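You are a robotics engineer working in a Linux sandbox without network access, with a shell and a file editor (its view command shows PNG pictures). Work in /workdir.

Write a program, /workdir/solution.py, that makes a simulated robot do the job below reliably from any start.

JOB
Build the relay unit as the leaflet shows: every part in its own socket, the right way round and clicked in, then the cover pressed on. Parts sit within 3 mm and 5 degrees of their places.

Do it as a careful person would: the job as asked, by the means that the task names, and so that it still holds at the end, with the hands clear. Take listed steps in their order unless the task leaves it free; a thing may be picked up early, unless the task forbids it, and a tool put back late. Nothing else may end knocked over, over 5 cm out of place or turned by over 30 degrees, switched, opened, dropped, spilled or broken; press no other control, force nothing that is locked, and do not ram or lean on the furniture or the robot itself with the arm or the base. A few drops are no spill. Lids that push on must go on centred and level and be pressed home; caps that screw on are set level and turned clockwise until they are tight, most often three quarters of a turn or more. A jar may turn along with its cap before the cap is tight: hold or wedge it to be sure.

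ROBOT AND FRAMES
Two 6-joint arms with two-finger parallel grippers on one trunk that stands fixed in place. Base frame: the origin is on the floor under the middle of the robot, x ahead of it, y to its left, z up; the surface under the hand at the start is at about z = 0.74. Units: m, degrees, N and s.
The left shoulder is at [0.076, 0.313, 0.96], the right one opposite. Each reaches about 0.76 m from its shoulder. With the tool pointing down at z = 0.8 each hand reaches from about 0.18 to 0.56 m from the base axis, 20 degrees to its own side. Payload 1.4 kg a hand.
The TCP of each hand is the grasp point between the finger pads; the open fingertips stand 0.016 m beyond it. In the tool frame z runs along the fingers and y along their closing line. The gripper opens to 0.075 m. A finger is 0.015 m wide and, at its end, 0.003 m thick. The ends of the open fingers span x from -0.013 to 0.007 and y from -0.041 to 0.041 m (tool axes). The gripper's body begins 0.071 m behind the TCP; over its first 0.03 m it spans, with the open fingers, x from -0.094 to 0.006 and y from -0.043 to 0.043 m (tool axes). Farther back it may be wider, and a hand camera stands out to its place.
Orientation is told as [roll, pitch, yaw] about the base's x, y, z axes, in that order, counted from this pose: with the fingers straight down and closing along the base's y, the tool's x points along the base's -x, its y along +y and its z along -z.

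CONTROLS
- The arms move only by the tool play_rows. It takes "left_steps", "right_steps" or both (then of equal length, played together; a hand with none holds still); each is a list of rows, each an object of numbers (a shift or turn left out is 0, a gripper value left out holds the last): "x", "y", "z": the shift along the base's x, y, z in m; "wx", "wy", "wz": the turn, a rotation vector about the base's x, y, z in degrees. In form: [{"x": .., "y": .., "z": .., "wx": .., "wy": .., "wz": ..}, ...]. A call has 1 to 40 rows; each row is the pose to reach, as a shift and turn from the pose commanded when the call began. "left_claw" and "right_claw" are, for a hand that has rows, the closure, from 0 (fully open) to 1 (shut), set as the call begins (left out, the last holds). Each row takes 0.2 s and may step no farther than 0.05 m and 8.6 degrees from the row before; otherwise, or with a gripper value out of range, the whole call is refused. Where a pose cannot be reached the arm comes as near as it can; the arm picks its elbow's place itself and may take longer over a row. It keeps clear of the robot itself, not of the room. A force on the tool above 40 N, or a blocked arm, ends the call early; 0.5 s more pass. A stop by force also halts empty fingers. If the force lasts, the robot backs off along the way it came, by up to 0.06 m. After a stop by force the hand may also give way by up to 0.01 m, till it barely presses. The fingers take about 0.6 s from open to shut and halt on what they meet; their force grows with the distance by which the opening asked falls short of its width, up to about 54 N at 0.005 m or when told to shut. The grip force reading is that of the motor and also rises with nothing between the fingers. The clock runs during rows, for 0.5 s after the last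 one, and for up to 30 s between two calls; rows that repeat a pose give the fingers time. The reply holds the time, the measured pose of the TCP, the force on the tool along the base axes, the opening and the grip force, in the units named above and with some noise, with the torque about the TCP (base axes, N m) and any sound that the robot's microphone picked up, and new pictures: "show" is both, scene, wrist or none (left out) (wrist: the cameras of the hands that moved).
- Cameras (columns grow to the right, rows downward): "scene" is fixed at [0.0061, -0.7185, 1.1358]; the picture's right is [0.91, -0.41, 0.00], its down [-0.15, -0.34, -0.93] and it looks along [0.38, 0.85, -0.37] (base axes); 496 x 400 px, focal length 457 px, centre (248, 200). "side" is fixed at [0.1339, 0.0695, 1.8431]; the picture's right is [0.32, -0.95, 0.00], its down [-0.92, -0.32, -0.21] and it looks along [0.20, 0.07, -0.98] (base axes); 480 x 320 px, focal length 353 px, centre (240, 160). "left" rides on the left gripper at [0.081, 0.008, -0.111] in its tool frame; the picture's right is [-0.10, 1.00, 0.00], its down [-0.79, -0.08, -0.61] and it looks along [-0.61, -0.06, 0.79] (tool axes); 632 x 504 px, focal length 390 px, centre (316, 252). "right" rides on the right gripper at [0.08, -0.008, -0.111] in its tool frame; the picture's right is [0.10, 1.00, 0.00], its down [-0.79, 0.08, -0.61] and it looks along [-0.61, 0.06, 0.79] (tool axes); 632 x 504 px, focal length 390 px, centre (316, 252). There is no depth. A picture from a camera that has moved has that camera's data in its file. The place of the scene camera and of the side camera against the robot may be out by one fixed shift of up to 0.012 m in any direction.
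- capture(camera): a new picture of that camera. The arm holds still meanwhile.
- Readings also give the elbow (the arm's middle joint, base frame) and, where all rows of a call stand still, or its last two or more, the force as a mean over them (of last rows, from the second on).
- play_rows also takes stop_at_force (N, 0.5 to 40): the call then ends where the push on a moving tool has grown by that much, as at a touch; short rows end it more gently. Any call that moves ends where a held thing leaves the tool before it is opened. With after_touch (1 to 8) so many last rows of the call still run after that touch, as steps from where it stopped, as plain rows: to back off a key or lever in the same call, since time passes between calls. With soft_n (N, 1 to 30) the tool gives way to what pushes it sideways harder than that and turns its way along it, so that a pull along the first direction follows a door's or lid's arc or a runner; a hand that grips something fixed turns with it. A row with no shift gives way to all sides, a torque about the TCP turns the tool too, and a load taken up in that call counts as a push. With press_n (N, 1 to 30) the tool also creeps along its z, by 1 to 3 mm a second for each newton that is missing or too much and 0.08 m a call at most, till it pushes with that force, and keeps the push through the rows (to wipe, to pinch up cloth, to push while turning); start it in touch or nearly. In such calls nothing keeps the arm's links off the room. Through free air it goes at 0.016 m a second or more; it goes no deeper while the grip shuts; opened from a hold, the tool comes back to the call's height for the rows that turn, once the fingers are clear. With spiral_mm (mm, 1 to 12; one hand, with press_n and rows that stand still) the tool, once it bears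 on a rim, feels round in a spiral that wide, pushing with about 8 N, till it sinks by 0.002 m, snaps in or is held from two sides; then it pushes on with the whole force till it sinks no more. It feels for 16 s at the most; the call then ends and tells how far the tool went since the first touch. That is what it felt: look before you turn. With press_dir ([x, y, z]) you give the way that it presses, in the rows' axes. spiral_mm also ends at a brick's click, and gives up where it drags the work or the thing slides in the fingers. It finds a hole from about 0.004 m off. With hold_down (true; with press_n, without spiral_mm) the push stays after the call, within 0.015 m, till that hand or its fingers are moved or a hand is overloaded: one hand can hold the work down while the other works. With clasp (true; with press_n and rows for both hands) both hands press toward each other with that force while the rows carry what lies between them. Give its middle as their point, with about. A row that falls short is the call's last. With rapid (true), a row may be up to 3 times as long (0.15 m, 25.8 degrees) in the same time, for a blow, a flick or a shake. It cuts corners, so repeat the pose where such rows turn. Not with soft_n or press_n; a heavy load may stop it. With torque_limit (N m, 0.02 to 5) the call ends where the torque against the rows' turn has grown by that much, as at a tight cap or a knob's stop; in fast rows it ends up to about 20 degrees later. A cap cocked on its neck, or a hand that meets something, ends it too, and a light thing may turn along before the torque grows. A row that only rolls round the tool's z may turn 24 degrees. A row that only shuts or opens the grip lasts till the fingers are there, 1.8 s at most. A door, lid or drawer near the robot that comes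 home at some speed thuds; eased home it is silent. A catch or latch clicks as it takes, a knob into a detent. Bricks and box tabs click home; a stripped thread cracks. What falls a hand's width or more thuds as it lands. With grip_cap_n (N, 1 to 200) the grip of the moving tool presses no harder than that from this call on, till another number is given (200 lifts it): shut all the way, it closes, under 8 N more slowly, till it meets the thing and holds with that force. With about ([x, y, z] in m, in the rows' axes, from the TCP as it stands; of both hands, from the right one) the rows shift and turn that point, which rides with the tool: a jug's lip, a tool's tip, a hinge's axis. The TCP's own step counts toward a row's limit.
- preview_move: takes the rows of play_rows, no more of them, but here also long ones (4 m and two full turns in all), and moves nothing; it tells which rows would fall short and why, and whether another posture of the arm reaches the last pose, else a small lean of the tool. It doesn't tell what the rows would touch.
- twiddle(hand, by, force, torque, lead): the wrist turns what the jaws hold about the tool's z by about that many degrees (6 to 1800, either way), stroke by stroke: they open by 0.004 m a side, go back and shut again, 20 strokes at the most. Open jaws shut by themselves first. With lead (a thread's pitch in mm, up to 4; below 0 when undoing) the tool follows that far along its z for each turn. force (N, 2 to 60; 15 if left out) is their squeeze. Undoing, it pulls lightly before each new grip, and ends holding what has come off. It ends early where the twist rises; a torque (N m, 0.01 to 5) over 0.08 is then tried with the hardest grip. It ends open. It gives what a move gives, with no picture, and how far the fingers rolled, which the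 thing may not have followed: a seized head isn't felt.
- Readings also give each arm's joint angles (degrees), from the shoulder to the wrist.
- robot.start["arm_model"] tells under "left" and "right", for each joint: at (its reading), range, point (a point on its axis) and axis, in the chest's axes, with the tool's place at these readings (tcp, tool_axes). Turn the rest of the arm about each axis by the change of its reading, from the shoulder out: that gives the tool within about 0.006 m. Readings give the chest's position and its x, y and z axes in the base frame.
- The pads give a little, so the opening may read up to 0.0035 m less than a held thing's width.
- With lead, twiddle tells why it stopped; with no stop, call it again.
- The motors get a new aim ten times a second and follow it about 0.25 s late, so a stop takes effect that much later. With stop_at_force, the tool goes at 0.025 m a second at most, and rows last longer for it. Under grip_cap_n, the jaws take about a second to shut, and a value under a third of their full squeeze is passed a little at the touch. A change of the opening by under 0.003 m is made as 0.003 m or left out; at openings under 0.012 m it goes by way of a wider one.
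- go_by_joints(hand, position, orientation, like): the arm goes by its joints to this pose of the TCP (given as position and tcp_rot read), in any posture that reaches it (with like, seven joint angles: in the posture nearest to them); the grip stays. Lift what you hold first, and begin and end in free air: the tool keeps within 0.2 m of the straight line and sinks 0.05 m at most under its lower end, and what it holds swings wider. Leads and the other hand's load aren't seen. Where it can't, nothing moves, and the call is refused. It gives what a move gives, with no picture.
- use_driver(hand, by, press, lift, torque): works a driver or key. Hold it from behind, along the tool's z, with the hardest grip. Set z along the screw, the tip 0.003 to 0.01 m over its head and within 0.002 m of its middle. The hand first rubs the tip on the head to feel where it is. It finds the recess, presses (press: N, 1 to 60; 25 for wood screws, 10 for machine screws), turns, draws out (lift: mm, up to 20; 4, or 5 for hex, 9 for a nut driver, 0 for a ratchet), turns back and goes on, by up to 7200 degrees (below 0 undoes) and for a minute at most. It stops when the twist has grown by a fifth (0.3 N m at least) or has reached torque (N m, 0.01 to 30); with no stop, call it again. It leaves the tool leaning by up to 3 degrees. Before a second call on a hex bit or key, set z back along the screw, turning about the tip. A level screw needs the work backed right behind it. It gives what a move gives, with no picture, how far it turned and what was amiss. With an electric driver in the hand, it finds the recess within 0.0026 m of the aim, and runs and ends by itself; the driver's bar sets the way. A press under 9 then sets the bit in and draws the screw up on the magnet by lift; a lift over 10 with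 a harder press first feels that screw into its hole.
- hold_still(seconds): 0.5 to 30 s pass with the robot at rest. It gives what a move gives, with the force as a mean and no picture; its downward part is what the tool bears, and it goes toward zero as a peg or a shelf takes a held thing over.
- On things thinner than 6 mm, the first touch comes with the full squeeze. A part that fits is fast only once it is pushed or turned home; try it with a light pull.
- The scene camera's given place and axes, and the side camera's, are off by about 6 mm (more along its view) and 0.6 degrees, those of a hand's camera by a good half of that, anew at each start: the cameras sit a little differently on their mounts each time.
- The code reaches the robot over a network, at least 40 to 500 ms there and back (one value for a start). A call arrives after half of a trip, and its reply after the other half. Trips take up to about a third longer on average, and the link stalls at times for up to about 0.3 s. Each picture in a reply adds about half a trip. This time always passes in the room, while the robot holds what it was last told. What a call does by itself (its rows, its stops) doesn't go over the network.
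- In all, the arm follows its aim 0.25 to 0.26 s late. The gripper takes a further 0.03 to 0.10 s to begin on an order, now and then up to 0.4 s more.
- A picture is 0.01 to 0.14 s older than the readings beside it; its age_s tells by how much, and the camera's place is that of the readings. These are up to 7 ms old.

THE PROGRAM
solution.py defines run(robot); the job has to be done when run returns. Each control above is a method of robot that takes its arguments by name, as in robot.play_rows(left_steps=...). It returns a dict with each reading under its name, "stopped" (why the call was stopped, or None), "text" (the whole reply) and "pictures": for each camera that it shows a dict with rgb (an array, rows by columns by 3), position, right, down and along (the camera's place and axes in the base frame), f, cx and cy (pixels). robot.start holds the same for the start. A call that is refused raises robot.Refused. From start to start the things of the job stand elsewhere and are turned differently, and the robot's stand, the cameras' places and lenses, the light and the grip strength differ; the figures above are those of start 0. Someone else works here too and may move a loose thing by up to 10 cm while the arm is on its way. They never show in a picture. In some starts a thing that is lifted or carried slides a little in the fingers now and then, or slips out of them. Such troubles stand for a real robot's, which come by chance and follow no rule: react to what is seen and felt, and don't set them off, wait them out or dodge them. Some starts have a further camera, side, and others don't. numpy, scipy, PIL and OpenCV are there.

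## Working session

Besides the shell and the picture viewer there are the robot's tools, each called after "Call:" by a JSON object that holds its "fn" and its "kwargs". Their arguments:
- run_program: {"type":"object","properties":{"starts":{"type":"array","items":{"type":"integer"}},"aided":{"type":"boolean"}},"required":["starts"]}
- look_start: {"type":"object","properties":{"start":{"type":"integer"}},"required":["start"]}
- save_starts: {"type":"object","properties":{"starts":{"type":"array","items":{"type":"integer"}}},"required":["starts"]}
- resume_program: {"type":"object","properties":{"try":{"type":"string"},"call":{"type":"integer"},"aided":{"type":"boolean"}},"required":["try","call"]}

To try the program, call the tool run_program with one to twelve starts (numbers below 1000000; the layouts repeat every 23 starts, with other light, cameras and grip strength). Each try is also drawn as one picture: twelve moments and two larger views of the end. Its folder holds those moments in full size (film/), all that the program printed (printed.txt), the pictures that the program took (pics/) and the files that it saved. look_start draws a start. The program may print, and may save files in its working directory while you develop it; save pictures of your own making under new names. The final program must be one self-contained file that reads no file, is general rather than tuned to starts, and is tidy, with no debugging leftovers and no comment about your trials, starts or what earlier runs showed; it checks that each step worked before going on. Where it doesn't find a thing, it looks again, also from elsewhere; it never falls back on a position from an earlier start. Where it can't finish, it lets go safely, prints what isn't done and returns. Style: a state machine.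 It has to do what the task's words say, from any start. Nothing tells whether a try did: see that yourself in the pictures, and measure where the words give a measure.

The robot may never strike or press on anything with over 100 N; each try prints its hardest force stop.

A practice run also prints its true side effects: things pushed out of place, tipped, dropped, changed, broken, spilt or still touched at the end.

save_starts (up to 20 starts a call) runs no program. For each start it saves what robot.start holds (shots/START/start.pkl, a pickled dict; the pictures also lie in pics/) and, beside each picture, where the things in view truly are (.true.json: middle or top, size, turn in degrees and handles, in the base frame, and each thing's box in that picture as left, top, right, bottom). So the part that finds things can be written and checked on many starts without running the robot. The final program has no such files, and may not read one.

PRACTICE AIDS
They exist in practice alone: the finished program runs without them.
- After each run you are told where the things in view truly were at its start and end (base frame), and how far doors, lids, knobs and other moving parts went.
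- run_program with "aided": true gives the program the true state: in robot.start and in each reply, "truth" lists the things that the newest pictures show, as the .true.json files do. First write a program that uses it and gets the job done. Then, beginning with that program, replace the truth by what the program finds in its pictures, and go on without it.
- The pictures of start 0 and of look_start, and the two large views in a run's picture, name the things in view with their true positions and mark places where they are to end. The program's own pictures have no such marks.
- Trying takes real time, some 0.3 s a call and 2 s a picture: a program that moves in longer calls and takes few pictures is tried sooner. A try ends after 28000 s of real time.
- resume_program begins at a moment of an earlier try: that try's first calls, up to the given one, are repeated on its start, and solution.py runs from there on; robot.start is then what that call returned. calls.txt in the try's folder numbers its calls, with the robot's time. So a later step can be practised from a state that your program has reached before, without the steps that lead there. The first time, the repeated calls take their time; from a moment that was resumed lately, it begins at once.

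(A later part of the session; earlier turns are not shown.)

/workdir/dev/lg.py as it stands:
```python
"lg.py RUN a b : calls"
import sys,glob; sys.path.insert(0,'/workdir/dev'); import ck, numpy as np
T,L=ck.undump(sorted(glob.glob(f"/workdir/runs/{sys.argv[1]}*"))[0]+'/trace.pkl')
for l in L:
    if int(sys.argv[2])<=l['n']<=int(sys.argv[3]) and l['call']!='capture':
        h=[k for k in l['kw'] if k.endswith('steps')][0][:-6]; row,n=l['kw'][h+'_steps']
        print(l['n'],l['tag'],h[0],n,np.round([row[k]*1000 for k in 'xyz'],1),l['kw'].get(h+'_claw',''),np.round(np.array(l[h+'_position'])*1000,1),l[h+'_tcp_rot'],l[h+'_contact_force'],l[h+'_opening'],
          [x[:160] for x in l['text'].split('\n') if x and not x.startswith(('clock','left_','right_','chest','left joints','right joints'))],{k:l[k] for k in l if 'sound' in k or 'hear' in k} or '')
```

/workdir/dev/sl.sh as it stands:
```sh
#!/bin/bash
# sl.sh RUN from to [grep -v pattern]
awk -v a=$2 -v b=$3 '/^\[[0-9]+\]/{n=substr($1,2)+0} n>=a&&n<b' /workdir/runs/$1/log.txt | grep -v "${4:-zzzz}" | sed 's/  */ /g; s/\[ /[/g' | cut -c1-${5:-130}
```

```bash
cd /workdir; dev/sl.sh 035_start5 497 880 xxx 200 | cut -c1-200 | head -150
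```

```text
[497] 672s release blue fuse
[500] 675s choose green fuse
[500] 681s inspect green fuse
 first 236.52 0.89 [-0. 1. -0.] [605. -489.2 742.3]
[503] 689s pick green fuse
 plan right move 13.81 tilt 30.00 grasp 1.78 18.80 0.00
 thing green fuse 0.87 [-0.5 -1. 0.8 2. -0.7 0.5]
 thing green fuse 0.85 [0.6 -0.7 -2.1 1.8 -0.2 0.3]
 close in 14 [-1.5 -0.7 -1.8] 1.71 0.35
 thing green fuse 0.86 [-0.2 -0.7 -1.8 1.9 0.5 0.1]
 close in 14 [0.1 -1. -0.7] 0.86 0.47
 down [0.1 1.1 -0.8] 2.50
 gripped 17.40 of 18.80 off [1.2 0.7 0.2 0.2 -0. -0.3]
[513] 699s hold green fuse
 held 0.76 [0.7 -0. -0.8 -0.1 0.1 0.1]
 plan right set down 10.15
[514] 703s set_down green fuse
 held 0.80 [0.7 -0.1 -0.6 0. -2.1 0. ]
[520] 709s choose green fuse
[520] 719s inspect green fuse
 first 72.34 0.87 [-0. 1. -0.] [342. 65.1 742.4]
 review 553.09 0.90 [0. 1. -0.]
[526] 730s pick green fuse
 plan left hand over 6.13 tilt 0.00 grasp 1.66 18.80 0.00
 thing green fuse 0.86 [1. 0.3 2. 1.6 -0.1 0.4]
 thing green fuse 0.84 [-0.3 0.3 -0.5 2. 0.1 -0.6]
 close in 14 [-1. 1.3 -1.8] 1.66 0.39
 thing green fuse 0.88 [0.1 0.3 -0.6 2.5 0.7 0.1]
 close in 14 [0.9 -0.5 -0. ] 1.05 0.72
 down [-0. 0.7 0.6] 2.50
 gripped 17.40 of 18.80 off [-0.5 0.3 -0.6 -0.3 -0.2 0.1]
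[537] 745s hold green fuse
 held 0.87 [-0.2 0.1 -1. -0. 2.6 -0.1]
 plan left hand over 3.73
[538] 747s hand_over green fuse
 meet r False 279 0.64 [-0.7 -2.3 -4.6]
 meet l False 26 0.89 [0.2 -0. -2.5]
 meet l True 114 0.85 [0. 0.1 -0.5]
 meet r True 55 0.93 [1.9 0.1 -0.8]
 meet r False 319 0.63 [0.3 0.5 -3.6]
 meet l False 91 0.90 [0.4 0.7 -5.4]
 meet l True 115 0.83 [0. -0.3 1. ]
 meet r True 60 0.84 [0.5 0.1 0.1]
 close in 22 [0.6 0.7 -1.3] 0.97 1.44
 meet r False 339 0.63 [-0.3 0.3 -3.4]
 meet l False 141 0.89 [-0. -0.2 1.2]
 meet l True 68 0.86 [-0.1 -0.2 1.2]
 meet r True 50 0.60 [0.3 -0.3 0.6]
 close in 0 [-0.2 -0.2 -0.7] 0.66 0.79
 gripped 4.10 of 4.80 off [-0.1 0.8 -0.4 0.6 -0.2 0.5]
[553] 760s hold green fuse
 held 0.52 [-0.8 -0.1 0.2 0.2 0. -0.1]
[554] 762s put_aside green fuse
[558] 766s choose green fuse
[558] 766s inspect green fuse
[562] 771s choose green fuse
[562] 771s search green fuse
[582] 849s choose green fuse
[582] 849s inspect green fuse
 first 119.46 0.90 [0. 1. -0.] [315.3 10.2 742.3]
 review 571.78 0.86 [0. 1. -0.]
[587] 868s pick green fuse
 plan left hand over 9.63 tilt 0.00 grasp 1.66 18.90 0.00
 thing green fuse 0.85 [0.6 0.6 2. 0.6 0.2 0.3]
 thing green fuse 0.87 [-0. 0.4 -0.1 1.5 0.2 0.9]
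 close in 14 [-0.8 0.5 -0.9] 0.92 0.24
 down [0.2 0.9 -0.6] 2.50
 gripped 17.70 of 18.90 off [-0.9 0.4 0.6 -0.1 0.2 0. ]
[596] 890s hold green fuse
 held 0.78 [0.4 0. -1.4 -0. 1.5 0.2]
 plan left hand over 6.91
[597] 894s hand_over green fuse
 meet r False 161 0.90 [-1.1 -0.1 2.7]
 meet l False 57 0.94 [1.8 -0.1 -1.9]
 meet l True 130 0.88 [-0.1 0.2 0.1]
 meet r True 19 0.92 [-2.5 0.4 0.7]
 meet r False 160 0.90 [-2.1 -4.1 5.6]
 meet l False 67 0.93 [2.4 3.2 -4.6]
 meet l True 133 0.88 [0. -0.4 1.9]
 meet r True 31 0.85 [0.8 -0.5 0.4]
 close in 22 [3.7 1.1 -0.4] 3.67 0.83
 meet r False 169 0.90 [-0.7 -2.4 5.9]
 meet l False 74 0.93 [2.6 2.7 -4.5]
 meet l True 133 0.88 [-0. -0. 0.5]
 meet r True 34 0.82 [0. -0.2 0.7]
 close in 22 [-0.4 0.4 0.4] 0.69 1.34
 meet r False 175 0.90 [-0.8 -1.4 4.8]
 meet l False 140 0.86 [2.1 1.4 3.9]
 meet l True 93 0.88 [0. -0.2 1.8]
 meet r True 41 0.87 [-0.8 1.4 -0.6]
 close in 0 [-0.7 0.6 0.7] 1.15 0.95
 meet r False 170 0.90 [-0.5 -2.3 5. ]
 meet l False 102 0.78 [1.1 2.2 -2.7]
 meet l True 94 0.87 [0.1 -0.1 2.2]
 meet r True 37 0.83 [0.4 -0.1 0.2]
 close in 0 [1.4 0.5 -0.6] 1.43 1.05
 meet r False 175 0.90 [-0.3 -1.5 3.9]
 meet l False 146 0.86 [1.7 0.9 4.5]
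 meet l True 76 0.90 [-0. -0.2 1.3]
 meet r True 42 0.82 [-0.4 1.3 -0.9]
 close in 0 [-0.8 -1. 1. ] 0.88 0.68
 gripped 3.80 of 4.80 off [0.8 0.2 1.4 0.2 0.3 -0.6]
[622] 918s hold green fuse
 held 0.69 [2.2 -0.2 -0.7 0.3 0. -0.5]
 plan right None inf
[623] 921s put_aside green fuse
[627] 925s choose green fuse
[627] 925s search green fuse
[629] 935s choose green fuse
[629] 935s inspect green fuse
 first 121.89 0.89 [0. 1. -0.] [308.2 1.7 742.4]
 review 687.28 0.87 [-0. 1. -0.]
[634] 952s pick green fuse
 plan left hand over 9.63 tilt 0.00 grasp 1.66 18.90 0.00
 thing green fuse 0.82 [2.1 0.6 2.3 0.3 -0.9 0.3]
 thing green fuse 0.85 [-0.5 0.1 -0.2 0.6 1. 0.9]
 close in 14 [-0.4 -0.1 0.1] 0.38 0.77
 down [0.8 -0.4 -0.3] 2.50
 gripped 17.70 of 18.90 off [-0.2 -0.8 0.3 0.2 0. 0.5]
[642] 964s hold green fuse
 held 0.84 [-0.2 0. -1.3 -0.1 1.9 0.2]
 plan left hand over 6.99
[643] 968s hand_over green fuse
 meet r False 163 0.90 [-1.2 -0.4 3. ]
 meet l False 58 0.93 [1.4 -0.2 -1.4]
 meet l True 130 0.89 [-0.1 0.2 -0.1]
 meet r True 18 0.92 [-2.3 0.4 0.6]
 meet r False 159 0.89 [-1.9 -4.1 4.9]
 meet l False 64 0.93 [2.7 3.1 -4.6]
 meet l True 131 0.89 [0. -0.3 1.5]
 meet r True 32 0.83 [0.8 -0.5 0.4]
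 close in 22 [4.2 0.7 -1.2] 4.21 1.71
 meet r False 168 0.90 [-0.6 -2.3 6.4]
 meet l False 75 0.93 [2.4 2.6 -3.8]
 meet l True 134 0.89 [-0. -0. 0.4]
 meet r True 33 0.87 [-0.2 1.5 0.3]
 close in 22 [-0. -0.1 0.5] 0.44 0.80
 meet r False 171 0.90 [-0.9 -1.8 4.8]
 meet l False 139 0.82 [0.5 -1.5 5.1]
 meet l True 95 0.87 [0.1 -0. 1.8]
 meet r True 44 0.73 [0.8 -0.5 -0.5]
 close in 0 [1.7 1. -0.8] 1.65 0.19
 meet r False 174 0.91 [0.4 -0.7 4.8]
 meet l False 149 0.85 [0.5 -1.5 4.9]
 meet l True 88 0.89 [0.1 -0.2 1.8]
 meet r True 44 0.71 [-0.3 0.3 0. ]
 close in 0 [-0.1 -0. -0.1] 0.16 0.23
 gripped 3.80 of 4.80 off [-0. -0.2 -0. -0.1 0.2 0.2]
[665] 987s hold green fuse
 held 0.67 [5.1 -0.3 -2. 0.7 0. -0.9]
```

```bash
cd /workdir; dev/sl.sh 035_start5 665 880 meet 200 | cut -c1-200 | head -150; sed -n 1,60p dev/tr.py; cat dev/tt.py
```

```text
[665] 987s hold green fuse
 held 0.67 [5.1 -0.3 -2. 0.7 0. -0.9]
 plan right insert 1.88
[666] 989s insert green fuse
 held 0.85 [-0.5 0.2 0.4 -0.8 -0. 0.6]
 thing unit 0.83 [-2.3 0.8 3.1 0. 0.8 -0.1]
 held 0.86 [-0.3 0. 0.4 -0.1 -0. 0. ]
 thing unit 0.83 [-0.2 -0.3 0.1 -0. -0. 0. ]
 close in 12.40 [-1.5 -0.1 -2.7] 1.52 0.25
 held 0.86 [-0.3 0. 0.6 0.2 -0. -0.1]
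 thing unit 0.82 [-0.2 -0.3 0.1 0. 0. 0.1]
 close in 12.40 [-0.1 0.2 -0.4] 0.20 0.32
 held 0.86 [-0.3 0. 0.8 0. 0. 0. ]
 thing unit 0.82 [-0.4 -0.4 -0.1 0.1 -0. 0.1]
 lowered [-0.7 0. -2.3 0.2 -0.3 -0.3] 0.72 [-1.2 0.3 0.8] 0
[675] 998s push green fuse
 held 0.87 [-0.4 0. 0.7 -0. 0. 0.1]
 thing unit 0.81 [1.7 -0.8 -2.8 -0.2 -0.4 -0.1]
 leant [0.7 -0. -2.3 0.3 0.7 179.6] [0.9 0.8 9. ]
 pushed 17 [1.6 0.8 17.8] 0
 pushed 23 [-1.8 0.4 23.6] 0
 pushed 29 [-1.2 0.5 29.1] 0
[682] 1006s hold green fuse
 held 0.88 [-1.5 0.2 2.4 -0. 0. 0.2]
 plan right insert 4.43
[683] 1007s insert green fuse
 held 0.85 [-0.2 0. 0.2 0. -0. -0.1]
 thing unit 0.85 [-3.3 0. 3.7 0.2 0.4 0. ]
 held 0.90 [-0.1 0. 0.4 0. -0. 0. ]
 thing unit 0.84 [0.6 0. -0.5 0.1 0. -0.1]
 close in 12.40 [-2.4 -0.4 -5.8] 2.47 0.45
 held 0.90 [-0.3 0. 0.3 0. 0. -0. ]
 thing unit 0.83 [-0.4 -0.5 0. -0.1 -0. 0.1]
 close in 12.40 [-0.1 -1. -0.9] 1.04 0.23
 held 0.90 [-0.3 0. 0.5 0. 0. 0. ]
 thing unit 0.83 [1.2 0.8 -0.1 0.1 -0.1 -0.2]
 close in 12.40 [1.4 -0.8 1. ] 1.63 0.36
 held 0.91 [-0.3 0. 0.4 -0.1 -0. 0. ]
 thing unit 0.83 [0.2 -0.1 -0.1 -0. 0. 0. ]
 close in 12.40 [0.5 -0.8 -0.1] 0.97 0.18
 held 0.91 [-0.2 0. 0.2 0.1 -0. 0. ]
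 thing unit 0.84 [-0. 0.4 0.2 0.1 0. -0.1]
 close in 12.40 [-0.5 -0.6 -1.4] 0.73 0.29
 held 0.91 [-0.1 0. 0.3 0. 0. -0. ]
 thing unit 0.82 [-0.2 -0.6 -0.4 0. -0.1 0. ]
 lowered [-0. -0.3 -0.2 -0.2 -0. -0.1] 0.29 [1.5 0.9 0.8] 0
[697] 1019s push green fuse
 held 0.90 [-0.2 0. 0.3 -0. 0. 0. ]
 thing unit 0.82 [0.6 -1.3 -2.6 -0.3 -0.4 0.1]
 leant [0. 0.3 -0.2 -0. -0.2 179.8] [2.1 0.5 9.7]
 pushed 17 [0.8 0.2 17.3] 0
 pushed 23 [-0.4 0.4 23.5] 0
 pushed 29 [1.8 1. 28.9] 0
TROUBLE 703 push the green fuse did not go in
[703] 1027s recover green fuse
[705] 1029s hold green fuse
 held 0.90 [-0.7 0.1 1.2 -0. -0. 0.1]
 plan right None inf
[706] 1030s put_aside green fuse
[710] 1035s choose green fuse
[710] 1035s search green fuse
[712] 1041s choose green fuse
[712] 1041s inspect green fuse
 first 113.35 0.89 [0. 1. -0.] [309.9 -1. 742.3]
 review 165.54 0.67 [-0. 1. -0.]
 review 560.52 0.91 [-0. 1. -0.]
[719] 1063s pick green fuse
 plan right set down 10.79 tilt 0.00 grasp 0.81 18.80 0.00
 thing green fuse 0.92 [1.8 -0.1 -0.5 1.6 -0.3 0.6]
 thing green fuse 0.91 [-0.1 0.2 -0.3 2.8 0.3 0.5]
 close in 14 [-0.7 -0.5 -0.9] 0.85 0.29
 down [0.5 -0.4 1.4] 2.50
 gripped 17.40 of 18.80 off [0.6 -0. -1.4 0. 0.1 0.3]
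[730] 1077s hold green fuse
 held 0.75 [0.3 -0.2 0.7 0. -2.8 0. ]
 plan right set down 9.36
[731] 1085s set_down green fuse
 held 0.74 [-0.3 0.1 -0.1 0.1 0.9 0.1]
[737] 1090s choose green fuse
[737] 1090s inspect green fuse
 first 116.30 0.79 [-0. 1. 0.] [322.3 59.7 742.3]
 review 547.61 0.91 [-0. 1. -0.]
[743] 1106s pick green fuse
 plan left hand over 6.24 tilt 0.00 grasp 1.66 18.80 0.00
 thing green fuse 0.87 [1.5 0.3 2.2 1.6 0.3 0.3]
 thing green fuse 0.89 [-0.4 0.4 0.4 2.3 -0.2 0.1]
 close in 14 [-1.1 -0.2 -1.2] 1.14 0.35
 thing green fuse 0.90 [0.2 0.5 -0.5 1.9 -0.3 -0.5]
 close in 14 [0.4 0.6 0.8] 0.73 0.66
 down [-0.4 -0.9 0.5] 2.50
 gripped 17.40 of 18.80 off [1. -0.1 -0.5 -0.2 -0. -0.1]
[754] 1126s hold green fuse
 held 0.84 [-0. 0. -1.4 -0.1 3.3 0.2]
 plan left hand over 4.40
[755] 1129s hand_over green fuse
 close in 22 [3.2 1.1 0.6] 2.91 0.55
 close in 22 [-0.1 -0.5 -0.6] 0.80 0.46
 close in 0 [-0.1 -0.9 -0.1] 0.76 1.45
 gripped 3.80 of 4.80 off [0.3 1.1 0.4 1.3 -0. -0.6]
[773] 1145s hold green fuse
 held 0.85 [1.5 -0.1 -1.7 0.5 -0. -0.2]
 plan right insert 1.80
[774] 1145s insert green fuse
 held 0.86 [-0.3 0.1 -0.1 -0.2 0. 0.1]
 thing unit 0.83 [2.4 2.7 0.9 0. -0.3 -0.3]
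 held 0.85 [-0. 0. -0.2 0.1 0. 0. ]
 thing unit 0.83 [-0.8 -0.6 0.2 0. -0. 0.1]
 close in 12.40 [-0.6 -1.1 -1.8] 1.28 0.23
 held 0.82 [0.1 -0. -0.1 -0.2 0. -0. ]
 thing unit 0.83 [0.7 0.3 0. 0. 0. -0.1]
 close in 12.40 [1.1 -0.4 0.9] 1.19 0.17
 held 0.85 [0. 0. -0.2 0.3 0. 0. ]
 thing unit 0.82 [-0.3 -0.2 -0.2 0. -0.1 0. ]
 close in 12.40 [-0.9 0.1 -1.1] 0.95 0.26
 held 0.84 [0.1 -0. -0. -0.2 0. 0. ]
 thing unit 0.82 [-0.3 -0.1 0.4 0.1 0.1 0.1]
 close in 12.40 [1.4 1.1 3. ] 1.80 0.14
 held 0.86 [-0. 0. -0.2 0.2 0. -0. ]
 thing unit 0.82 [-0.8 -0.6 -0.1 -0.1 -0.1 0.2]
 close in 12.40 [-0.9 0.2 -1.6] 0.92 0.30
 held 0.84 [0.2 -0.1 0.1 -0.2 0. -0. ]
 thing unit 0.82 [-0.1 0.1 -0.5 -0. 0. -0.1]
 lowered [0.2 -1.4 4.8 -0.2 -0.1 -0.3] 1.43 [-2.4 -1.6 1.5] 0
 held 0.83 [0. 0. -0.2 0. 0. 0. ]
 thing unit 0.82 [0.5 0.1 0.6 -0. 0. -0. ]
 close in 12.40 [0.9 0.6 1.8] 1.09 0.49
 held 0.86 [0. 0. -0.2 0.1 0. 0.1]
 thing unit 0.83 [-0.3 0. -0.3 0. -0. 0.1]
 close in 12.40 [-0.8 -0. -1.5] 0.85 0.11
 held 0.86 [0.1 -0.1 -0.1 -0.1 0. -0.1]
 thing unit 0.83 [-0.1 0.1 0.1 0.1 0. -0.1]
 close in 12.40 [-0. 0.2 1. ] 0.22 0.09
 held 0.86 [0. -0.1 0.1 -0.1 0. -0. ]
 thing unit 0.81 [-0.2 -0.2 -0.3 -0. -0. 0. ]
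 lowered [-0.1 0. 4.6 -0.2 -0.1 -0. ] 0.10 [1.7 1.6 3.9] 0
[796] 1166s push green fuse
 held 0.86 [-0.1 0. 0.1 -0. 0. 0. ]
 thing unit 0.81 [0.4 -0.9 -1.2 -0.2 0. -0. ]
 leant [0.1 -0. 4.5 0.2 0.5 -179.9] [1.5 1.1 9.6]
[800] 1171s hold green fuse
 held 0.86 [0.4 0.1 -0.5 -0.1 0. 0.1]
 plan right insert 2.52
[801] 1172s insert green fuse
 held 0.86 [-0. 0. -0.2 0.1 0. -0. ]
 thing unit 0.83 [1.1 1.9 1.5 0.1 0. -0.2]
 held 0.86 [0. -0.1 -0.1 -0. 0. -0. ]
 thing unit 0.83 [-0.3 -0.3 -0.3 0.1 -0. 0.1]
 close in 12.40 [-0.2 -1.2 -2.3] 1.27 0.08
 held 0.84 [0.1 0. -0.1 0. 0. 0. ]
 thing unit 0.82 [0.1 0.1 0.5 0. 0.1 -0. ]
"tr.py RUN n1 n2 ... [tag=..] [z=..] : overlays of traced fits at call numbers"
import sys,glob,json; sys.path.insert(0,'/workdir/dev'); import ck
from k_rig import *
from PIL import Image
def rundir(r): return sorted(glob.glob(f'/workdir/runs/{r}*'))[0]
def picture(run,n,hand):
    d=rundir(run); T,L=ck.undump(d+'/trace.pkl'); caps=[l['n'] for l in L if l['call']=='capture']
    fs=sorted((f for f in glob.glob(d+'/pics/*.png') if not f.split('/')[-1].startswith('000')),key=lambda f:int(f.split('/')[-1].split('_')[0]))
    f=fs[len(fs)-len(caps)+caps.index(n)]; j=json.load(open(f[:-4]+'.json')); return np.array(Image.open(f).convert('RGB')),j
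def draw(rgb,j,items,size=400,margin=25,full=False):
    v=View(dict(rgb=rgb,f=j['f'],cx=j['cx'],cy=j['cy']),np.eye(4))
    w=(0,0,*v.size) if full or not items else v.window(items[0][0],items[0][1],margin) or (0,0,*v.size)
    k=max(1,min(6,round(size/max(w[2]-w[0],w[3]-w[1])+.4))); im=cv2.resize(rgb[w[1]:w[3],w[0]:w[2]],None,fx=k,fy=k,interpolation=cv2.INTER_CUBIC)
    for (sh,loc),c in zip(items,[(255,0,255),(255,255,0),(0,255,255)]*3):
        f=v.draw([(sh,loc)],w,k); g=np.r_[sh.group,-1][f]; e=(g!=np.roll(g,1,0))|(g!=np.roll(g,1,1)); im[e]=(im[e]*.45+np.array(c)*.55)
    s=size/max(im.shape[:2]); im=cv2.resize(im,None,fx=s,fy=s,interpolation=cv2.INTER_AREA); out=np.zeros((size,size,3),np.uint8); out[:im.shape[0],:im.shape[1]]=im; return out
def save(ims,cols):
    ims=ims+[ims[0]*0]*(-len(ims)%cols); Image.fromarray(np.vstack([np.hstack(ims[i:i+cols]) for i in range(0,len(ims),cols)])).save('/workdir/view/a.png')
if __name__=='__main__':
    o=dict(a.split('=') for a in sys.argv[2:] if '=' in a); ns=[int(a) for a in sys.argv[2:] if '=' not in a]; run=sys.argv[1]
    T,L=ck.undump(rundir(run)+'/trace.pkl'); ims=[]; caps=[l['n'] for l in L if l['call']=='capture']
    for n in ns:
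        n=max(c for c in caps if c<=n); it=[t for t in T if t[1]==n and o.get('tag','') in t[0]]; rgb,j=picture(run,n,None)
        items=[(t[3],t[4]) for t in it]
        im=draw(rgb,j,items if 'raw' not in o else [],int(o.get('z',400)),int(o.get('m',25)),'full' in o); cv2.putText(im,f'{n} '+' '.join(f'{t[0]} {t[5][-1]:.2f}' for t in it),(3,14),0,.45,(255,0,0),1); ims.append(im)
    save(ims,int(o.get('c',min(3,len(ims)))))
"tt.py RUN a b name : truth of things along calls"
import sys,glob; sys.path.insert(0,'/workdir/dev'); import ck, numpy as np
T,L=ck.undump(sorted(glob.glob(f"/workdir/runs/{sys.argv[1]}*"))[0]+'/trace.pkl')
last={}
for l in L:
    if int(sys.argv[2])<=l['n']<=int(sys.argv[3]) and l.get('truth'):
        for t in l['truth']:
            if any(s in t['name'] for s in sys.argv[4:]):
                d={k:v for k,v in t.items() if k in('centre','foot_top_z','yaw','tilt')}
                key=np.r_[np.array(d['centre'])*1000,d.get('yaw',0),d.get('tilt',0)]
                if t['name'] not in last or np.abs(key-last[t['name']]).max()>1.5: print(l['n'],l['tag'],t['name'],*d.values()); last[t['name']]=key
```

```bash
cd /workdir; python dev/tr.py 035_start5 553 622 665 674 679 696 773 795 799 z=330 m=40 c=3; python dev/tt.py 035_start5 500 880 green
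```

```text
500 release green fuse [0.611, -0.488, 0.742] -154.0 90 [0.74, 0.745]
512 pick green fuse [0.614, -0.487, 0.743] -153.0 90 [0.74, 0.745]
513 pick green fuse [0.607, -0.485, 0.762] -154.0 90 [0.76, 0.765]
515 set_down green fuse [0.347, 0.064, 0.773] -30.0 90 [0.77, 0.776]
517 set_down green fuse [0.345, 0.064, 0.752] -30.0 92 [0.749, 0.754]
518 set_down green fuse [0.347, 0.066, 0.743] -30.0 93 [0.74, 0.746]
519 set_down green fuse [0.347, 0.066, 0.742] -30.0 90 [0.74, 0.745]
536 pick green fuse [0.349, 0.065, 0.743] -30.0 90 [0.74, 0.745]
537 pick green fuse [0.347, 0.066, 0.767] -30.0 90 [0.765, 0.77]
539 hand_over green fuse [0.343, 0.069, 0.87] -10.0 43 [0.861, 0.879]
555 put_aside green fuse [0.317, 0.005, 0.792] 50.0 15 [0.78, 0.804]
556 put_aside green fuse [0.318, 0.005, 0.751] 50.0 15 [0.739, 0.762]
557 put_aside green fuse [0.32, 0.01, 0.742] 50.0 90 [0.74, 0.745]
595 pick green fuse [0.321, 0.009, 0.743] 50.0 88 [0.74, 0.746]
596 pick green fuse [0.319, 0.012, 0.767] 50.0 88 [0.764, 0.77]
598 hand_over green fuse [0.345, 0.071, 0.871] 3.0 65 [0.862, 0.881]
620 hand_over green fuse [0.346, 0.072, 0.871] 3.0 67 [0.862, 0.881]
624 put_aside green fuse [0.311, -0.005, 0.803] -130.0 15 [0.791, 0.814]
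625 put_aside green fuse [0.311, -0.003, 0.751] -130.0 15 [0.739, 0.762]
626 put_aside green fuse [0.314, 0.001, 0.742] -132.0 90 [0.74, 0.745]
642 pick green fuse [0.312, 0.002, 0.767] -132.0 89 [0.765, 0.77]
644 hand_over green fuse [0.346, 0.072, 0.872] -177.0 66 [0.863, 0.882]
667 insert green fuse [0.434, -0.039, 0.874] -7.0 40 [0.862, 0.887]
668 insert green fuse [0.521, -0.121, 0.807] -89.0 1 [0.798, 0.817]
670 insert green fuse [0.523, -0.122, 0.794] -90.0 1 [0.784, 0.803]
672 insert green fuse [0.522, -0.122, 0.791] -90.0 1 [0.782, 0.801]
674 insert green fuse [0.522, -0.122, 0.776] -90.0 0 [0.766, 0.786]
682 push green fuse [0.519, -0.123, 0.789] -91.0 2 [0.779, 0.799]
684 insert green fuse [0.521, -0.126, 0.802] -90.0 1 [0.792, 0.811]
686 insert green fuse [0.524, -0.121, 0.795] -90.0 1 [0.785, 0.805]
688 insert green fuse [0.521, -0.121, 0.79] -90.0 0 [0.78, 0.799]
690 insert green fuse [0.52, -0.121, 0.788] -90.0 0 [0.778, 0.797]
694 insert green fuse [0.522, -0.121, 0.79] -90.0 0 [0.781, 0.8]
696 insert green fuse [0.521, -0.122, 0.776] -90.0 1 [0.766, 0.785]
705 recover green fuse [0.518, -0.122, 0.801] -91.0 1 [0.791, 0.811]
707 put_aside green fuse [0.309, -0.004, 0.805] 50.0 16 [0.794, 0.817]
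708 put_aside green fuse [0.311, -0.004, 0.751] 50.0 16 [0.739, 0.763]
709 put_aside green fuse [0.316, -0.003, 0.746] 50.0 50 [0.738, 0.755]
710 put_aside green fuse [0.315, -0.002, 0.742] 50.0 90 [0.74, 0.745]
729 pick green fuse [0.317, 0.0, 0.743] 50.0 90 [0.74, 0.745]
730 pick green fuse [0.316, -0.002, 0.768] 50.0 90 [0.765, 0.771]
732 set_down green fuse [0.326, 0.061, 0.777] -29.0 93 [0.774, 0.78]
734 set_down green fuse [0.329, 0.061, 0.756] -30.0 92 [0.753, 0.759]
735 set_down green fuse [0.328, 0.06, 0.743] -30.0 92 [0.74, 0.746]
736 set_down green fuse [0.328, 0.061, 0.742] -30.0 90 [0.74, 0.745]
753 pick green fuse [0.331, 0.059, 0.743] -29.0 90 [0.74, 0.745]
754 pick green fuse [0.329, 0.06, 0.767] -29.0 90 [0.764, 0.769]
756 hand_over green fuse [0.402, 0.002, 0.873] -20.0 43 [0.864, 0.882]
775 insert green fuse [0.521, -0.122, 0.803] 90.0 1 [0.794, 0.813]
777 insert green fuse [0.522, -0.123, 0.79] 90.0 1 [0.78, 0.799]
779 insert green fuse [0.52, -0.124, 0.787] 90.0 1 [0.777, 0.796]
781 insert green fuse [0.522, -0.124, 0.789] 90.0 0 [0.78, 0.799]
783 insert green fuse [0.52, -0.126, 0.785] 90.0 0 [0.775, 0.794]
785 insert green fuse [0.522, -0.125, 0.79] 90.0 0 [0.78, 0.799]
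787 insert green fuse [0.523, -0.124, 0.78] 90.0 0 [0.771, 0.79]
789 insert green fuse [0.521, -0.125, 0.786] 90.0 0 [0.777, 0.796]
791 insert green fuse [0.522, -0.124, 0.79] 90.0 0 [0.78, 0.799]
793 insert green fuse [0.522, -0.125, 0.787] 90.0 0 [0.778, 0.797]
795 insert green fuse [0.522, -0.125, 0.78] 90.0 0 [0.771, 0.79]
800 push green fuse [0.519, -0.126, 0.796] 90.0 1 [0.786, 0.806]
802 insert green fuse [0.52, -0.124, 0.807] 90.0 0 [0.798, 0.817]
804 insert green fuse [0.521, -0.124, 0.791] 90.0 0 [0.781, 0.8]
806 insert green fuse [0.52, -0.125, 0.786] 90.0 0 [0.777, 0.796]
808 insert green fuse [0.521, -0.125, 0.789] 90.0 0 [0.779, 0.798]
810 insert green fuse [0.522, -0.125, 0.78] 90.0 0 [0.771, 0.79]
816 recover green fuse [0.52, -0.126, 0.808] 90.0 0 [0.799, 0.818]
818 insert green fuse [0.45, -0.135, 0.915] -60.0 8 [0.905, 0.926]
819 insert green fuse [0.522, -0.121, 0.807] -91.0 0 [0.797, 0.816]
821 insert green fuse [0.522, -0.118, 0.79] -91.0 0 [0.78, 0.8]
825 insert green fuse [0.521, -0.117, 0.78] -90.0 0 [0.771, 0.79]
827 insert green fuse [0.521, -0.118, 0.787] -90.0 0 [0.778, 0.797]
829 insert green fuse [0.522, -0.117, 0.78] -90.0 0 [0.771, 0.79]
834 push green fuse [0.521, -0.118, 0.797] -90.0 1 [0.788, 0.807]
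836 insert green fuse [0.52, -0.118, 0.8] -90.0 1 [0.79, 0.809]
838 insert green fuse [0.521, -0.118, 0.788] -90.0 0 [0.779, 0.798]
840 insert green fuse [0.521, -0.118, 0.78] -90.0 0 [0.771, 0.79]
846 recover green fuse [0.521, -0.118, 0.813] -90.0 1 [0.803, 0.822]
847 put_aside green fuse [0.317, -0.002, 0.834] 50.0 16 [0.823, 0.846]
848 put_aside green fuse [0.317, 0.0, 0.799] 50.0 15 [0.787, 0.81]
849 put_aside green fuse [0.316, 0.0, 0.751] 50.0 15 [0.739, 0.762]
850 put_aside green fuse [0.308, -0.002, 0.742] 50.0 90 [0.74, 0.745]
868 pick green fuse [0.309, -0.003, 0.743] 50.0 88 [0.74, 0.745]
869 pick green fuse [0.307, -0.001, 0.766] 50.0 89 [0.763, 0.769]
871 put_aside green fuse [0.316, 0.005, 0.806] -50.0 88 [0.803, 0.809]
872 put_aside green fuse [0.314, 0.005, 0.743] -50.0 88 [0.74, 0.745]
873 put_aside green fuse [0.314, 0.005, 0.742] -50.0 90 [0.74, 0.745]
```

View /workdir/view/a.png

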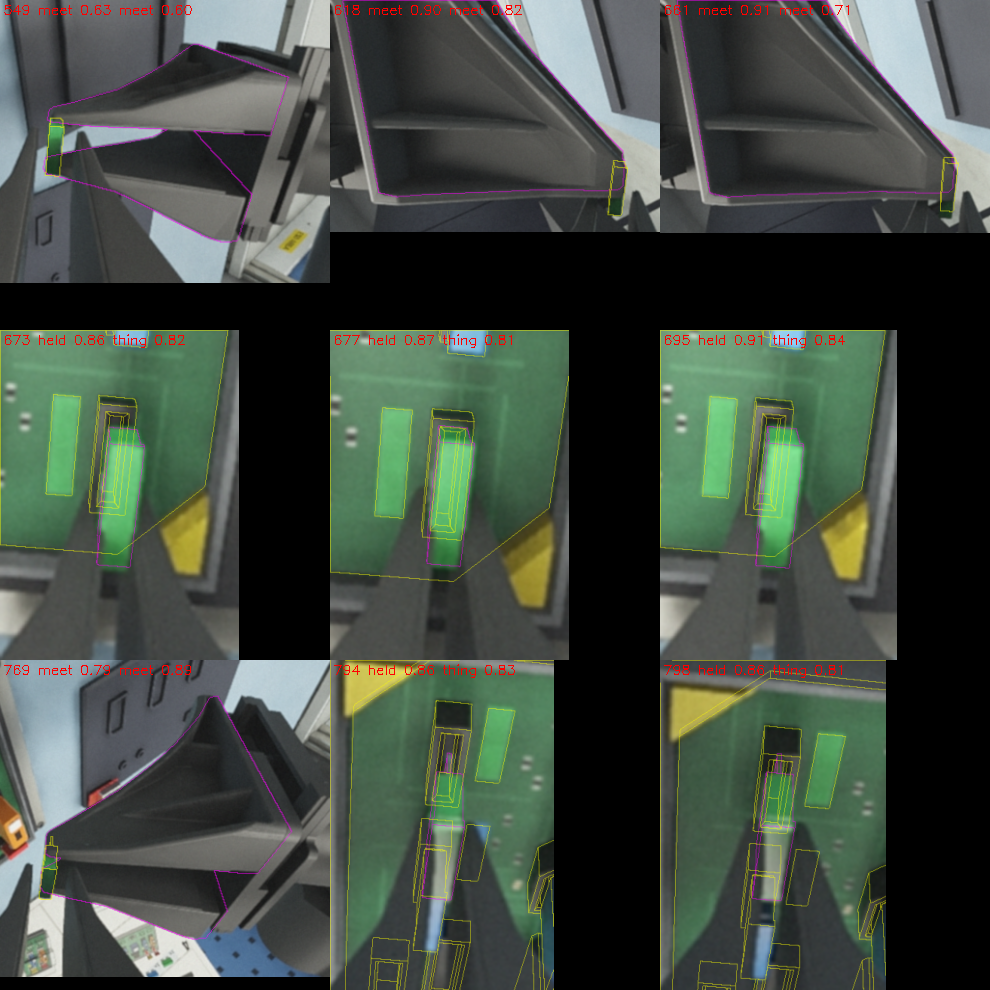

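```bash
cd /workdir; dev/sl.sh 035_start6 549 616 xxx 260 | cut -c1-260; python dev/tt.py 035_start6 549 640 "blue fuse"; python dev/lg.py 035_start6 568 615
```

```text
[549] 631s choose blue fuse
[549] 631s inspect blue fuse
 first 74.42 0.86 [0. 1. 0.] [552.4 -375.7 750.3]
 review 409.97 0.91 [0. 1. 0.]
[554] 638s pick blue fuse
 plan right set down 11.29 tilt 0.00 grasp 1.28 18.90 0.00
 thing blue fuse 0.89 [2. 0.6 1.8 1.3 0.6 -1. ]
 thing blue fuse 0.89 [1.3 0.7 0. 1.6 0.2 -0.6]
 close in 14 [-0.4 1.5 -1.4] 1.57 0.25
 thing blue fuse 0.90 [1.2 0.3 -0.8 2. 0. -0.4]
 close in 14 [0.2 1.7 -0.3] 1.71 0.23
 thing blue fuse 0.90 [-0.1 0.4 -0. 1.8 0.7 -0.1]
 close in 14 [0.9 0.3 0.3] 0.95 0.88
 down [-0.6 0.3 -1.3] 2.50
 gripped 17.80 of 18.90 off [0.1 -0.7 1.3 -0.1 0.2 0.1]
[567] 649s hold blue fuse
 held 0.58 [1.1 0.4 0.2 0.2 -11.5 -0.4]
 plan right hand over 36.76
[568] 652s hand_over blue fuse
 meet l False 251 0.68 [4.1 1.6 -9.6]
 meet r False 293 0.76 [0.5 -1.1 -2.8]
 meet r True 132 0.70 [-0.7 6.7 -0.6]
 meet l True 58 0.64 [-4.2 -0.2 2.5]
 meet l False 298 0.67 [-1.1 0.5 -4.9]
 meet r False 299 0.74 [-0.5 -1.2 -4.3]
 meet r True 128 0.70 [-0.2 0.5 -0.8]
 meet l True 62 0.79 [0.1 0.3 -1.9]
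 close in 22 [1.2 -1.4 -2.8] 2.36 2.06
 meet l False 282 0.63 [0.8 0.7 -5.3]
 meet r False 322 0.71 [-0.7 0.4 -5. ]
 meet r True 132 0.70 [-0.2 0.1 -0.5]
 meet l True 66 0.83 [-1.1 0. 0.4]
 close in 22 [-0.4 -2. 1.4] 2.07 0.75
 meet l False 286 0.61 [0.6 1. -3.4]
 meet r False 319 0.71 [-0.6 0.3 -4.3]
 meet r True 130 0.69 [-0.1 0.1 -0.3]
 meet l True 68 0.82 [-0.9 -0. -1.2]
 close in 22 [-1.6 0.5 0.4] 1.42 0.31
 meet l False 291 0.64 [0.4 0.9 -4.8]
 meet r False 313 0.73 [-0.3 -0.1 -3.4]
 meet r True 131 0.69 [-0.1 0.1 -0.2]
 meet l True 65 0.84 [-0.6 -0.1 -1.2]
 close in 22 [-0.1 0.7 -0.3] 0.52 0.17
 meet l False 300 0.60 [-0.2 0.5 -2.2]
 meet r False 311 0.68 [0.9 -0.4 -7. ]
 meet r True 115 0.77 [0.8 -7.2 0.7]
 meet l True 93 0.58 [5.6 -1.1 -3.8]
 close in 0 [1.3 7.7 -4.2] 6.97 1.42
 meet l False 263 0.61 [2. 2.2 7.3]
 meet r False 363 0.54 [-1. 1.8 -6.6]
 meet r True 131 0.71 [-0.5 6.9 0.1]
 meet l True 93 0.49 [2.1 -0.8 -6.4]
 close in 0 [7.3 -1.3 6.9] 10.09 1.95
 meet l False 280 0.54 [-1.3 -4.7 9.9]
 meet r False 345 0.65 [3.4 2.7 -6.9]
 meet r True 128 0.76 [0.2 0.1 -1.5]
 meet l True 75 0.81 [-7.5 2.4 8.3]
 close in 0 [-5.4 -11.4 -2.4] 8.23 1.03
 meet l False 312 0.61 [3.8 -0.1 -7.6]
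 meet r False 315 0.67 [-0.4 1.9 -11.5]
 meet r True 116 0.76 [0.9 -7.1 -1.9]
 meet l True 98 0.53 [3.1 -0.6 -1.1]
 close in 0 [-0.7 11.2 -5.2] 8.59 1.05
 meet l False 270 0.60 [2.6 2.9 5.3]
 meet r False 379 0.50 [-0.8 2.4 -6.9]
 meet r True 132 0.83 [-0.1 3.9 -3.1]
 meet l True 110 0.72 [-5. -0.7 1.5]
 close in 0 [-0.4 -6.1 3.6] 5.57 6.52
 meet l False 261 0.55 [1. -4. 6.9]
 meet r False 306 0.71 [2. 2.9 -9.3]
 meet r True 123 0.80 [0.1 0.3 0.1]
 meet l True 84 0.88 [-0. 1.3 1.4]
 close in 0 [0. 2.5 -1.2] 2.02 0.75
 gripped 23.10 of 18.80 off [-1.9 0.5 1.8 0.1 -0.5 -0.5]
TROUBLE 607 hand_over the right arm was stopped: stopped in row 6 (right hand): the force on the tool passed its limit at 42 N (the readings are from after the stop) (hand on the other arm); the commanded pose is now the measured one
[607] 698s recover blue fuse
[607] 698s hold blue fuse
 held 0.67 [5.8 -0.2 1.5 0.2 -2. -0.3]
[608] 699s put_aside blue fuse
TROUBLE 609 put_aside the right arm was stopped: stopped in row 7 (right hand): the force on the tool passed its limit at 45 N (the readings are from after the stop) (hand on the other arm); the commanded pose is now the measured one
[609] 700s recover blue fuse
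[609] 700s hold blue fuse
 held 0.70 [3.3 -0. -2.5 -0.4 -0.4 0.6]
[610] 701s put_aside blue fuse
TROUBLE 611 put_aside the right arm was stopped: stopped in row 7 (right hand): the force on the tool passed its limit at 44 N (the readings are from after the stop) (hand on the other arm); the commanded pose is now the measured one
[611] 702s recover blue fuse
[611] 702s put_aside blue fuse
TROUBLE 612 put_aside the right arm was stopped: stopped in row 7 (right hand): the force on the tool passed its limit at 42 N (the readings are from after the stop) (hand on the other arm); the commanded pose is now the measured one
[612] 703s recover blue fuse
[612] 703s hold blue fuse
 held 0.56 [-1. 0.4 1.4 -0.1 -1.5 -0. ]
 plan left None inf
[613] 705s put_aside blue fuse
TROUBLE 614 put_aside the right arm was stopped: stopped in row 7 (right hand): the force on the tool passed its limit at 44 N (the readings are from after the stop) (hand on the other arm); the commanded pose is now the measured one
[614] 706s recover blue fuse
[615] 706s choose blue fuse
[615] 706s search blue fuse
TROUBLE 695 search no blue fuse is in sight
549 release blue fuse [0.572, -0.363, 0.75] 77.0 90 [0.748, 0.753]
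566 pick blue fuse [0.57, -0.363, 0.755] 77.0 79 [0.75, 0.76]
567 pick blue fuse [0.566, -0.362, 0.777] 77.0 80 [0.772, 0.781]
569 hand_over blue fuse [0.409, 0.004, 0.875] 179.0 32 [0.862, 0.889]
592 hand_over blue fuse [0.411, 0.003, 0.875] 179.0 32 [0.862, 0.888]
604 hand_over blue fuse [0.409, 0.003, 0.875] 179.0 32 [0.862, 0.888]
605 hand_over blue fuse [0.257, 0.229, 0.746] 60.0 97 [0.741, 0.751]
606 hand_over blue fuse [0.352, 0.099, 0.002] 49.0 90 [0.0, 0.005]
569 hand_over r 22 [-170.2  366.5   94.3]  [399.2   5.1 887.7] [72.0, -36.5, -4.9] [-0.7, 0.2, -4.2] 0.0178 [] 
570 hand_over l 1 [0. 0. 0.] 0.6293333333333333 [272.4 430.4 949.5] [-2.2, 1.0, 26.8] [-0.7, 0.2, 0.0] 0.0277 [] 
571 hand_over l 23 [ 113.5 -363.9  -51. ]  [387.1  68.6 899.4] [59.3, -56.1, -138.6] [-1.4, 0.6, -1.5] 0.0277 [] 
574 hand_over l 8 [ 12.5 -34.2  -4.7]  [397.7  33.8 896.4] [58.6, -54.1, -141.3] [-0.3, 0.1, -0.1] 0.0277 [] 
577 hand_over l 7 [ 1.1 -1.5 -1.9]  [399.4  34.2 892.6] [58.1, -52.8, -142.3] [-1.0, 1.6, 0.8] 0.0277 [] 
580 hand_over l 8 [-0.2 -1.7  1.2]  [400.5  31.9 894.1] [58.0, -52.3, -142.7] [-0.3, 1.2, 0.2] 0.0277 [] 
583 hand_over l 8 [-1.4  0.3  0.4]  [399.   31.4 894.8] [57.6, -51.9, -142.2] [-1.5, 1.5, 0.9] 0.0277 [] 
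586 hand_over l 7 [  6.3 -19.3  -6.7]  [405.5  13.4 888.5] [58.0, -51.5, -142.2] [-1.4, 2.0, 0.9] 0.0277 [] 
589 hand_over l 8 [ 1.2  7.8 -3.8]  [405.7  20.8 885.5] [57.6, -51.0, -143.5] [-1.2, 0.8, 1.1] 0.0277 [] 
592 hand_over l 8 [ 7.4 -1.3  7.6]  [412.1  21.  890.2] [55.6, -50.1, -142.8] [-1.9, 2.8, 0.5] 0.0277 [] 
595 hand_over l 7 [ -5.3 -11.2  -3. ]  [410.3   9.1 889.9] [57.5, -49.2, -144.0] [-1.1, 1.3, 0.4] 0.0277 [] 
598 hand_over l 9 [-0.2 10.9 -4.4]  [406.7  19.2 885.6] [56.7, -48.7, -144.3] [-1.9, 1.1, 0.9] 0.0277 [] 
601 hand_over l 8 [-1.5 -5.9  2.7]  [406.1  12.4 887.4] [57.0, -52.3, -139.4] [-0.6, 1.1, -0.6] 0.0277 [] 
604 hand_over l 1 [0. 0. 0.] 1.0 [407.2  12.4 887.9] [57.1, -52.1, -139.4] [-0.5, 0.3, 0.0] 0.0231 [] 
605 hand_over r 1 [0. 0. 0.] 0.6413333333333333 [400.9   2.3 884.3] [71.0, -36.4, -5.1] [2.9, -0.9, 0.1] 0.0267 ['heard: thud'] {'heard': 'thud'}
606 hand_over r 8 [ -9.2 -50.3  10.3]  [394.5 -28.3 904.8] [71.0, -38.1, -5.8] [1.1, 11.6, -1.9] 0.0271 ['heard: thud, thud'] {'heard': 'thud, thud'}
607 hand_over r 16 [ -99.5 -398.    47.6]  [389.8 -76.8 957.1] [63.8, -39.8, -1.7] [-0.2, 2.6, 0.1] 0.0271 ['stops so far: 1, the hardest at 42 N', 'stopped in row 6 (right hand): the force on the tool passed its limit at 42 N (the readings are from after the stop) (hand on the other arm); the commanded pose'] 
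609 put_aside r 15 [ -96.7 -356.3   -7.8]  [ 390.  -104.9  968.7] [59.7, -33.1, 1.9] [-2.1, 3.5, -0.8] 0.0271 ['stops so far: 2, the hardest at 45 N', 'stopped in row 7 (right hand): the force on the tool passed its limit at 45 N (the readings are from after the stop) (hand on the other arm); the commanded pose'] 
611 put_aside r 14 [ -96.9 -328.2  -19.4]  [ 368.9 -144.6 1006.8] [53.8, -31.1, 1.9] [-0.6, 0.5, 0.5] 0.0281 ['stops so far: 3, the hardest at 45 N', 'stopped in row 7 (right hand): the force on the tool passed its limit at 44 N (the readings are from after the stop) (hand on the other arm); the commanded pose'] 
612 put_aside r 13 [ -75.8 -288.5  -57.5]  [ 353.7 -173.9 1003.5] [51.8, -17.8, -2.1] [-0.7, 0.2, -0.4] 0.0317 ['stops so far: 4, the hardest at 45 N', 'stopped in row 7 (right hand): the force on the tool passed its limit at 42 N (the readings are from after the stop) (hand on the other arm); the commanded pose'] 
614 put_aside r 11 [ -60.6 -259.2  -54.2]  [ 335.3 -204.3 1028.1] [47.4, -7.1, -6.7] [4.5, -0.6, 2.9] 0.0343 ['stops so far: 5, the hardest at 45 N', 'stopped in row 7 (right hand): the force on the tool passed its limit at 44 N (the readings are from after the stop) (hand on the other arm); the commanded pose'] 
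615 recover l 1 [0. 0. 0.] 0.6813333333333333 [ 349.8 -166.4 1026.5] [95.8, -65.4, 178.9] [0.5, -2.4, -0.1] 0.0238 ['stops so far: 5, the hardest at 45 N'] 
```

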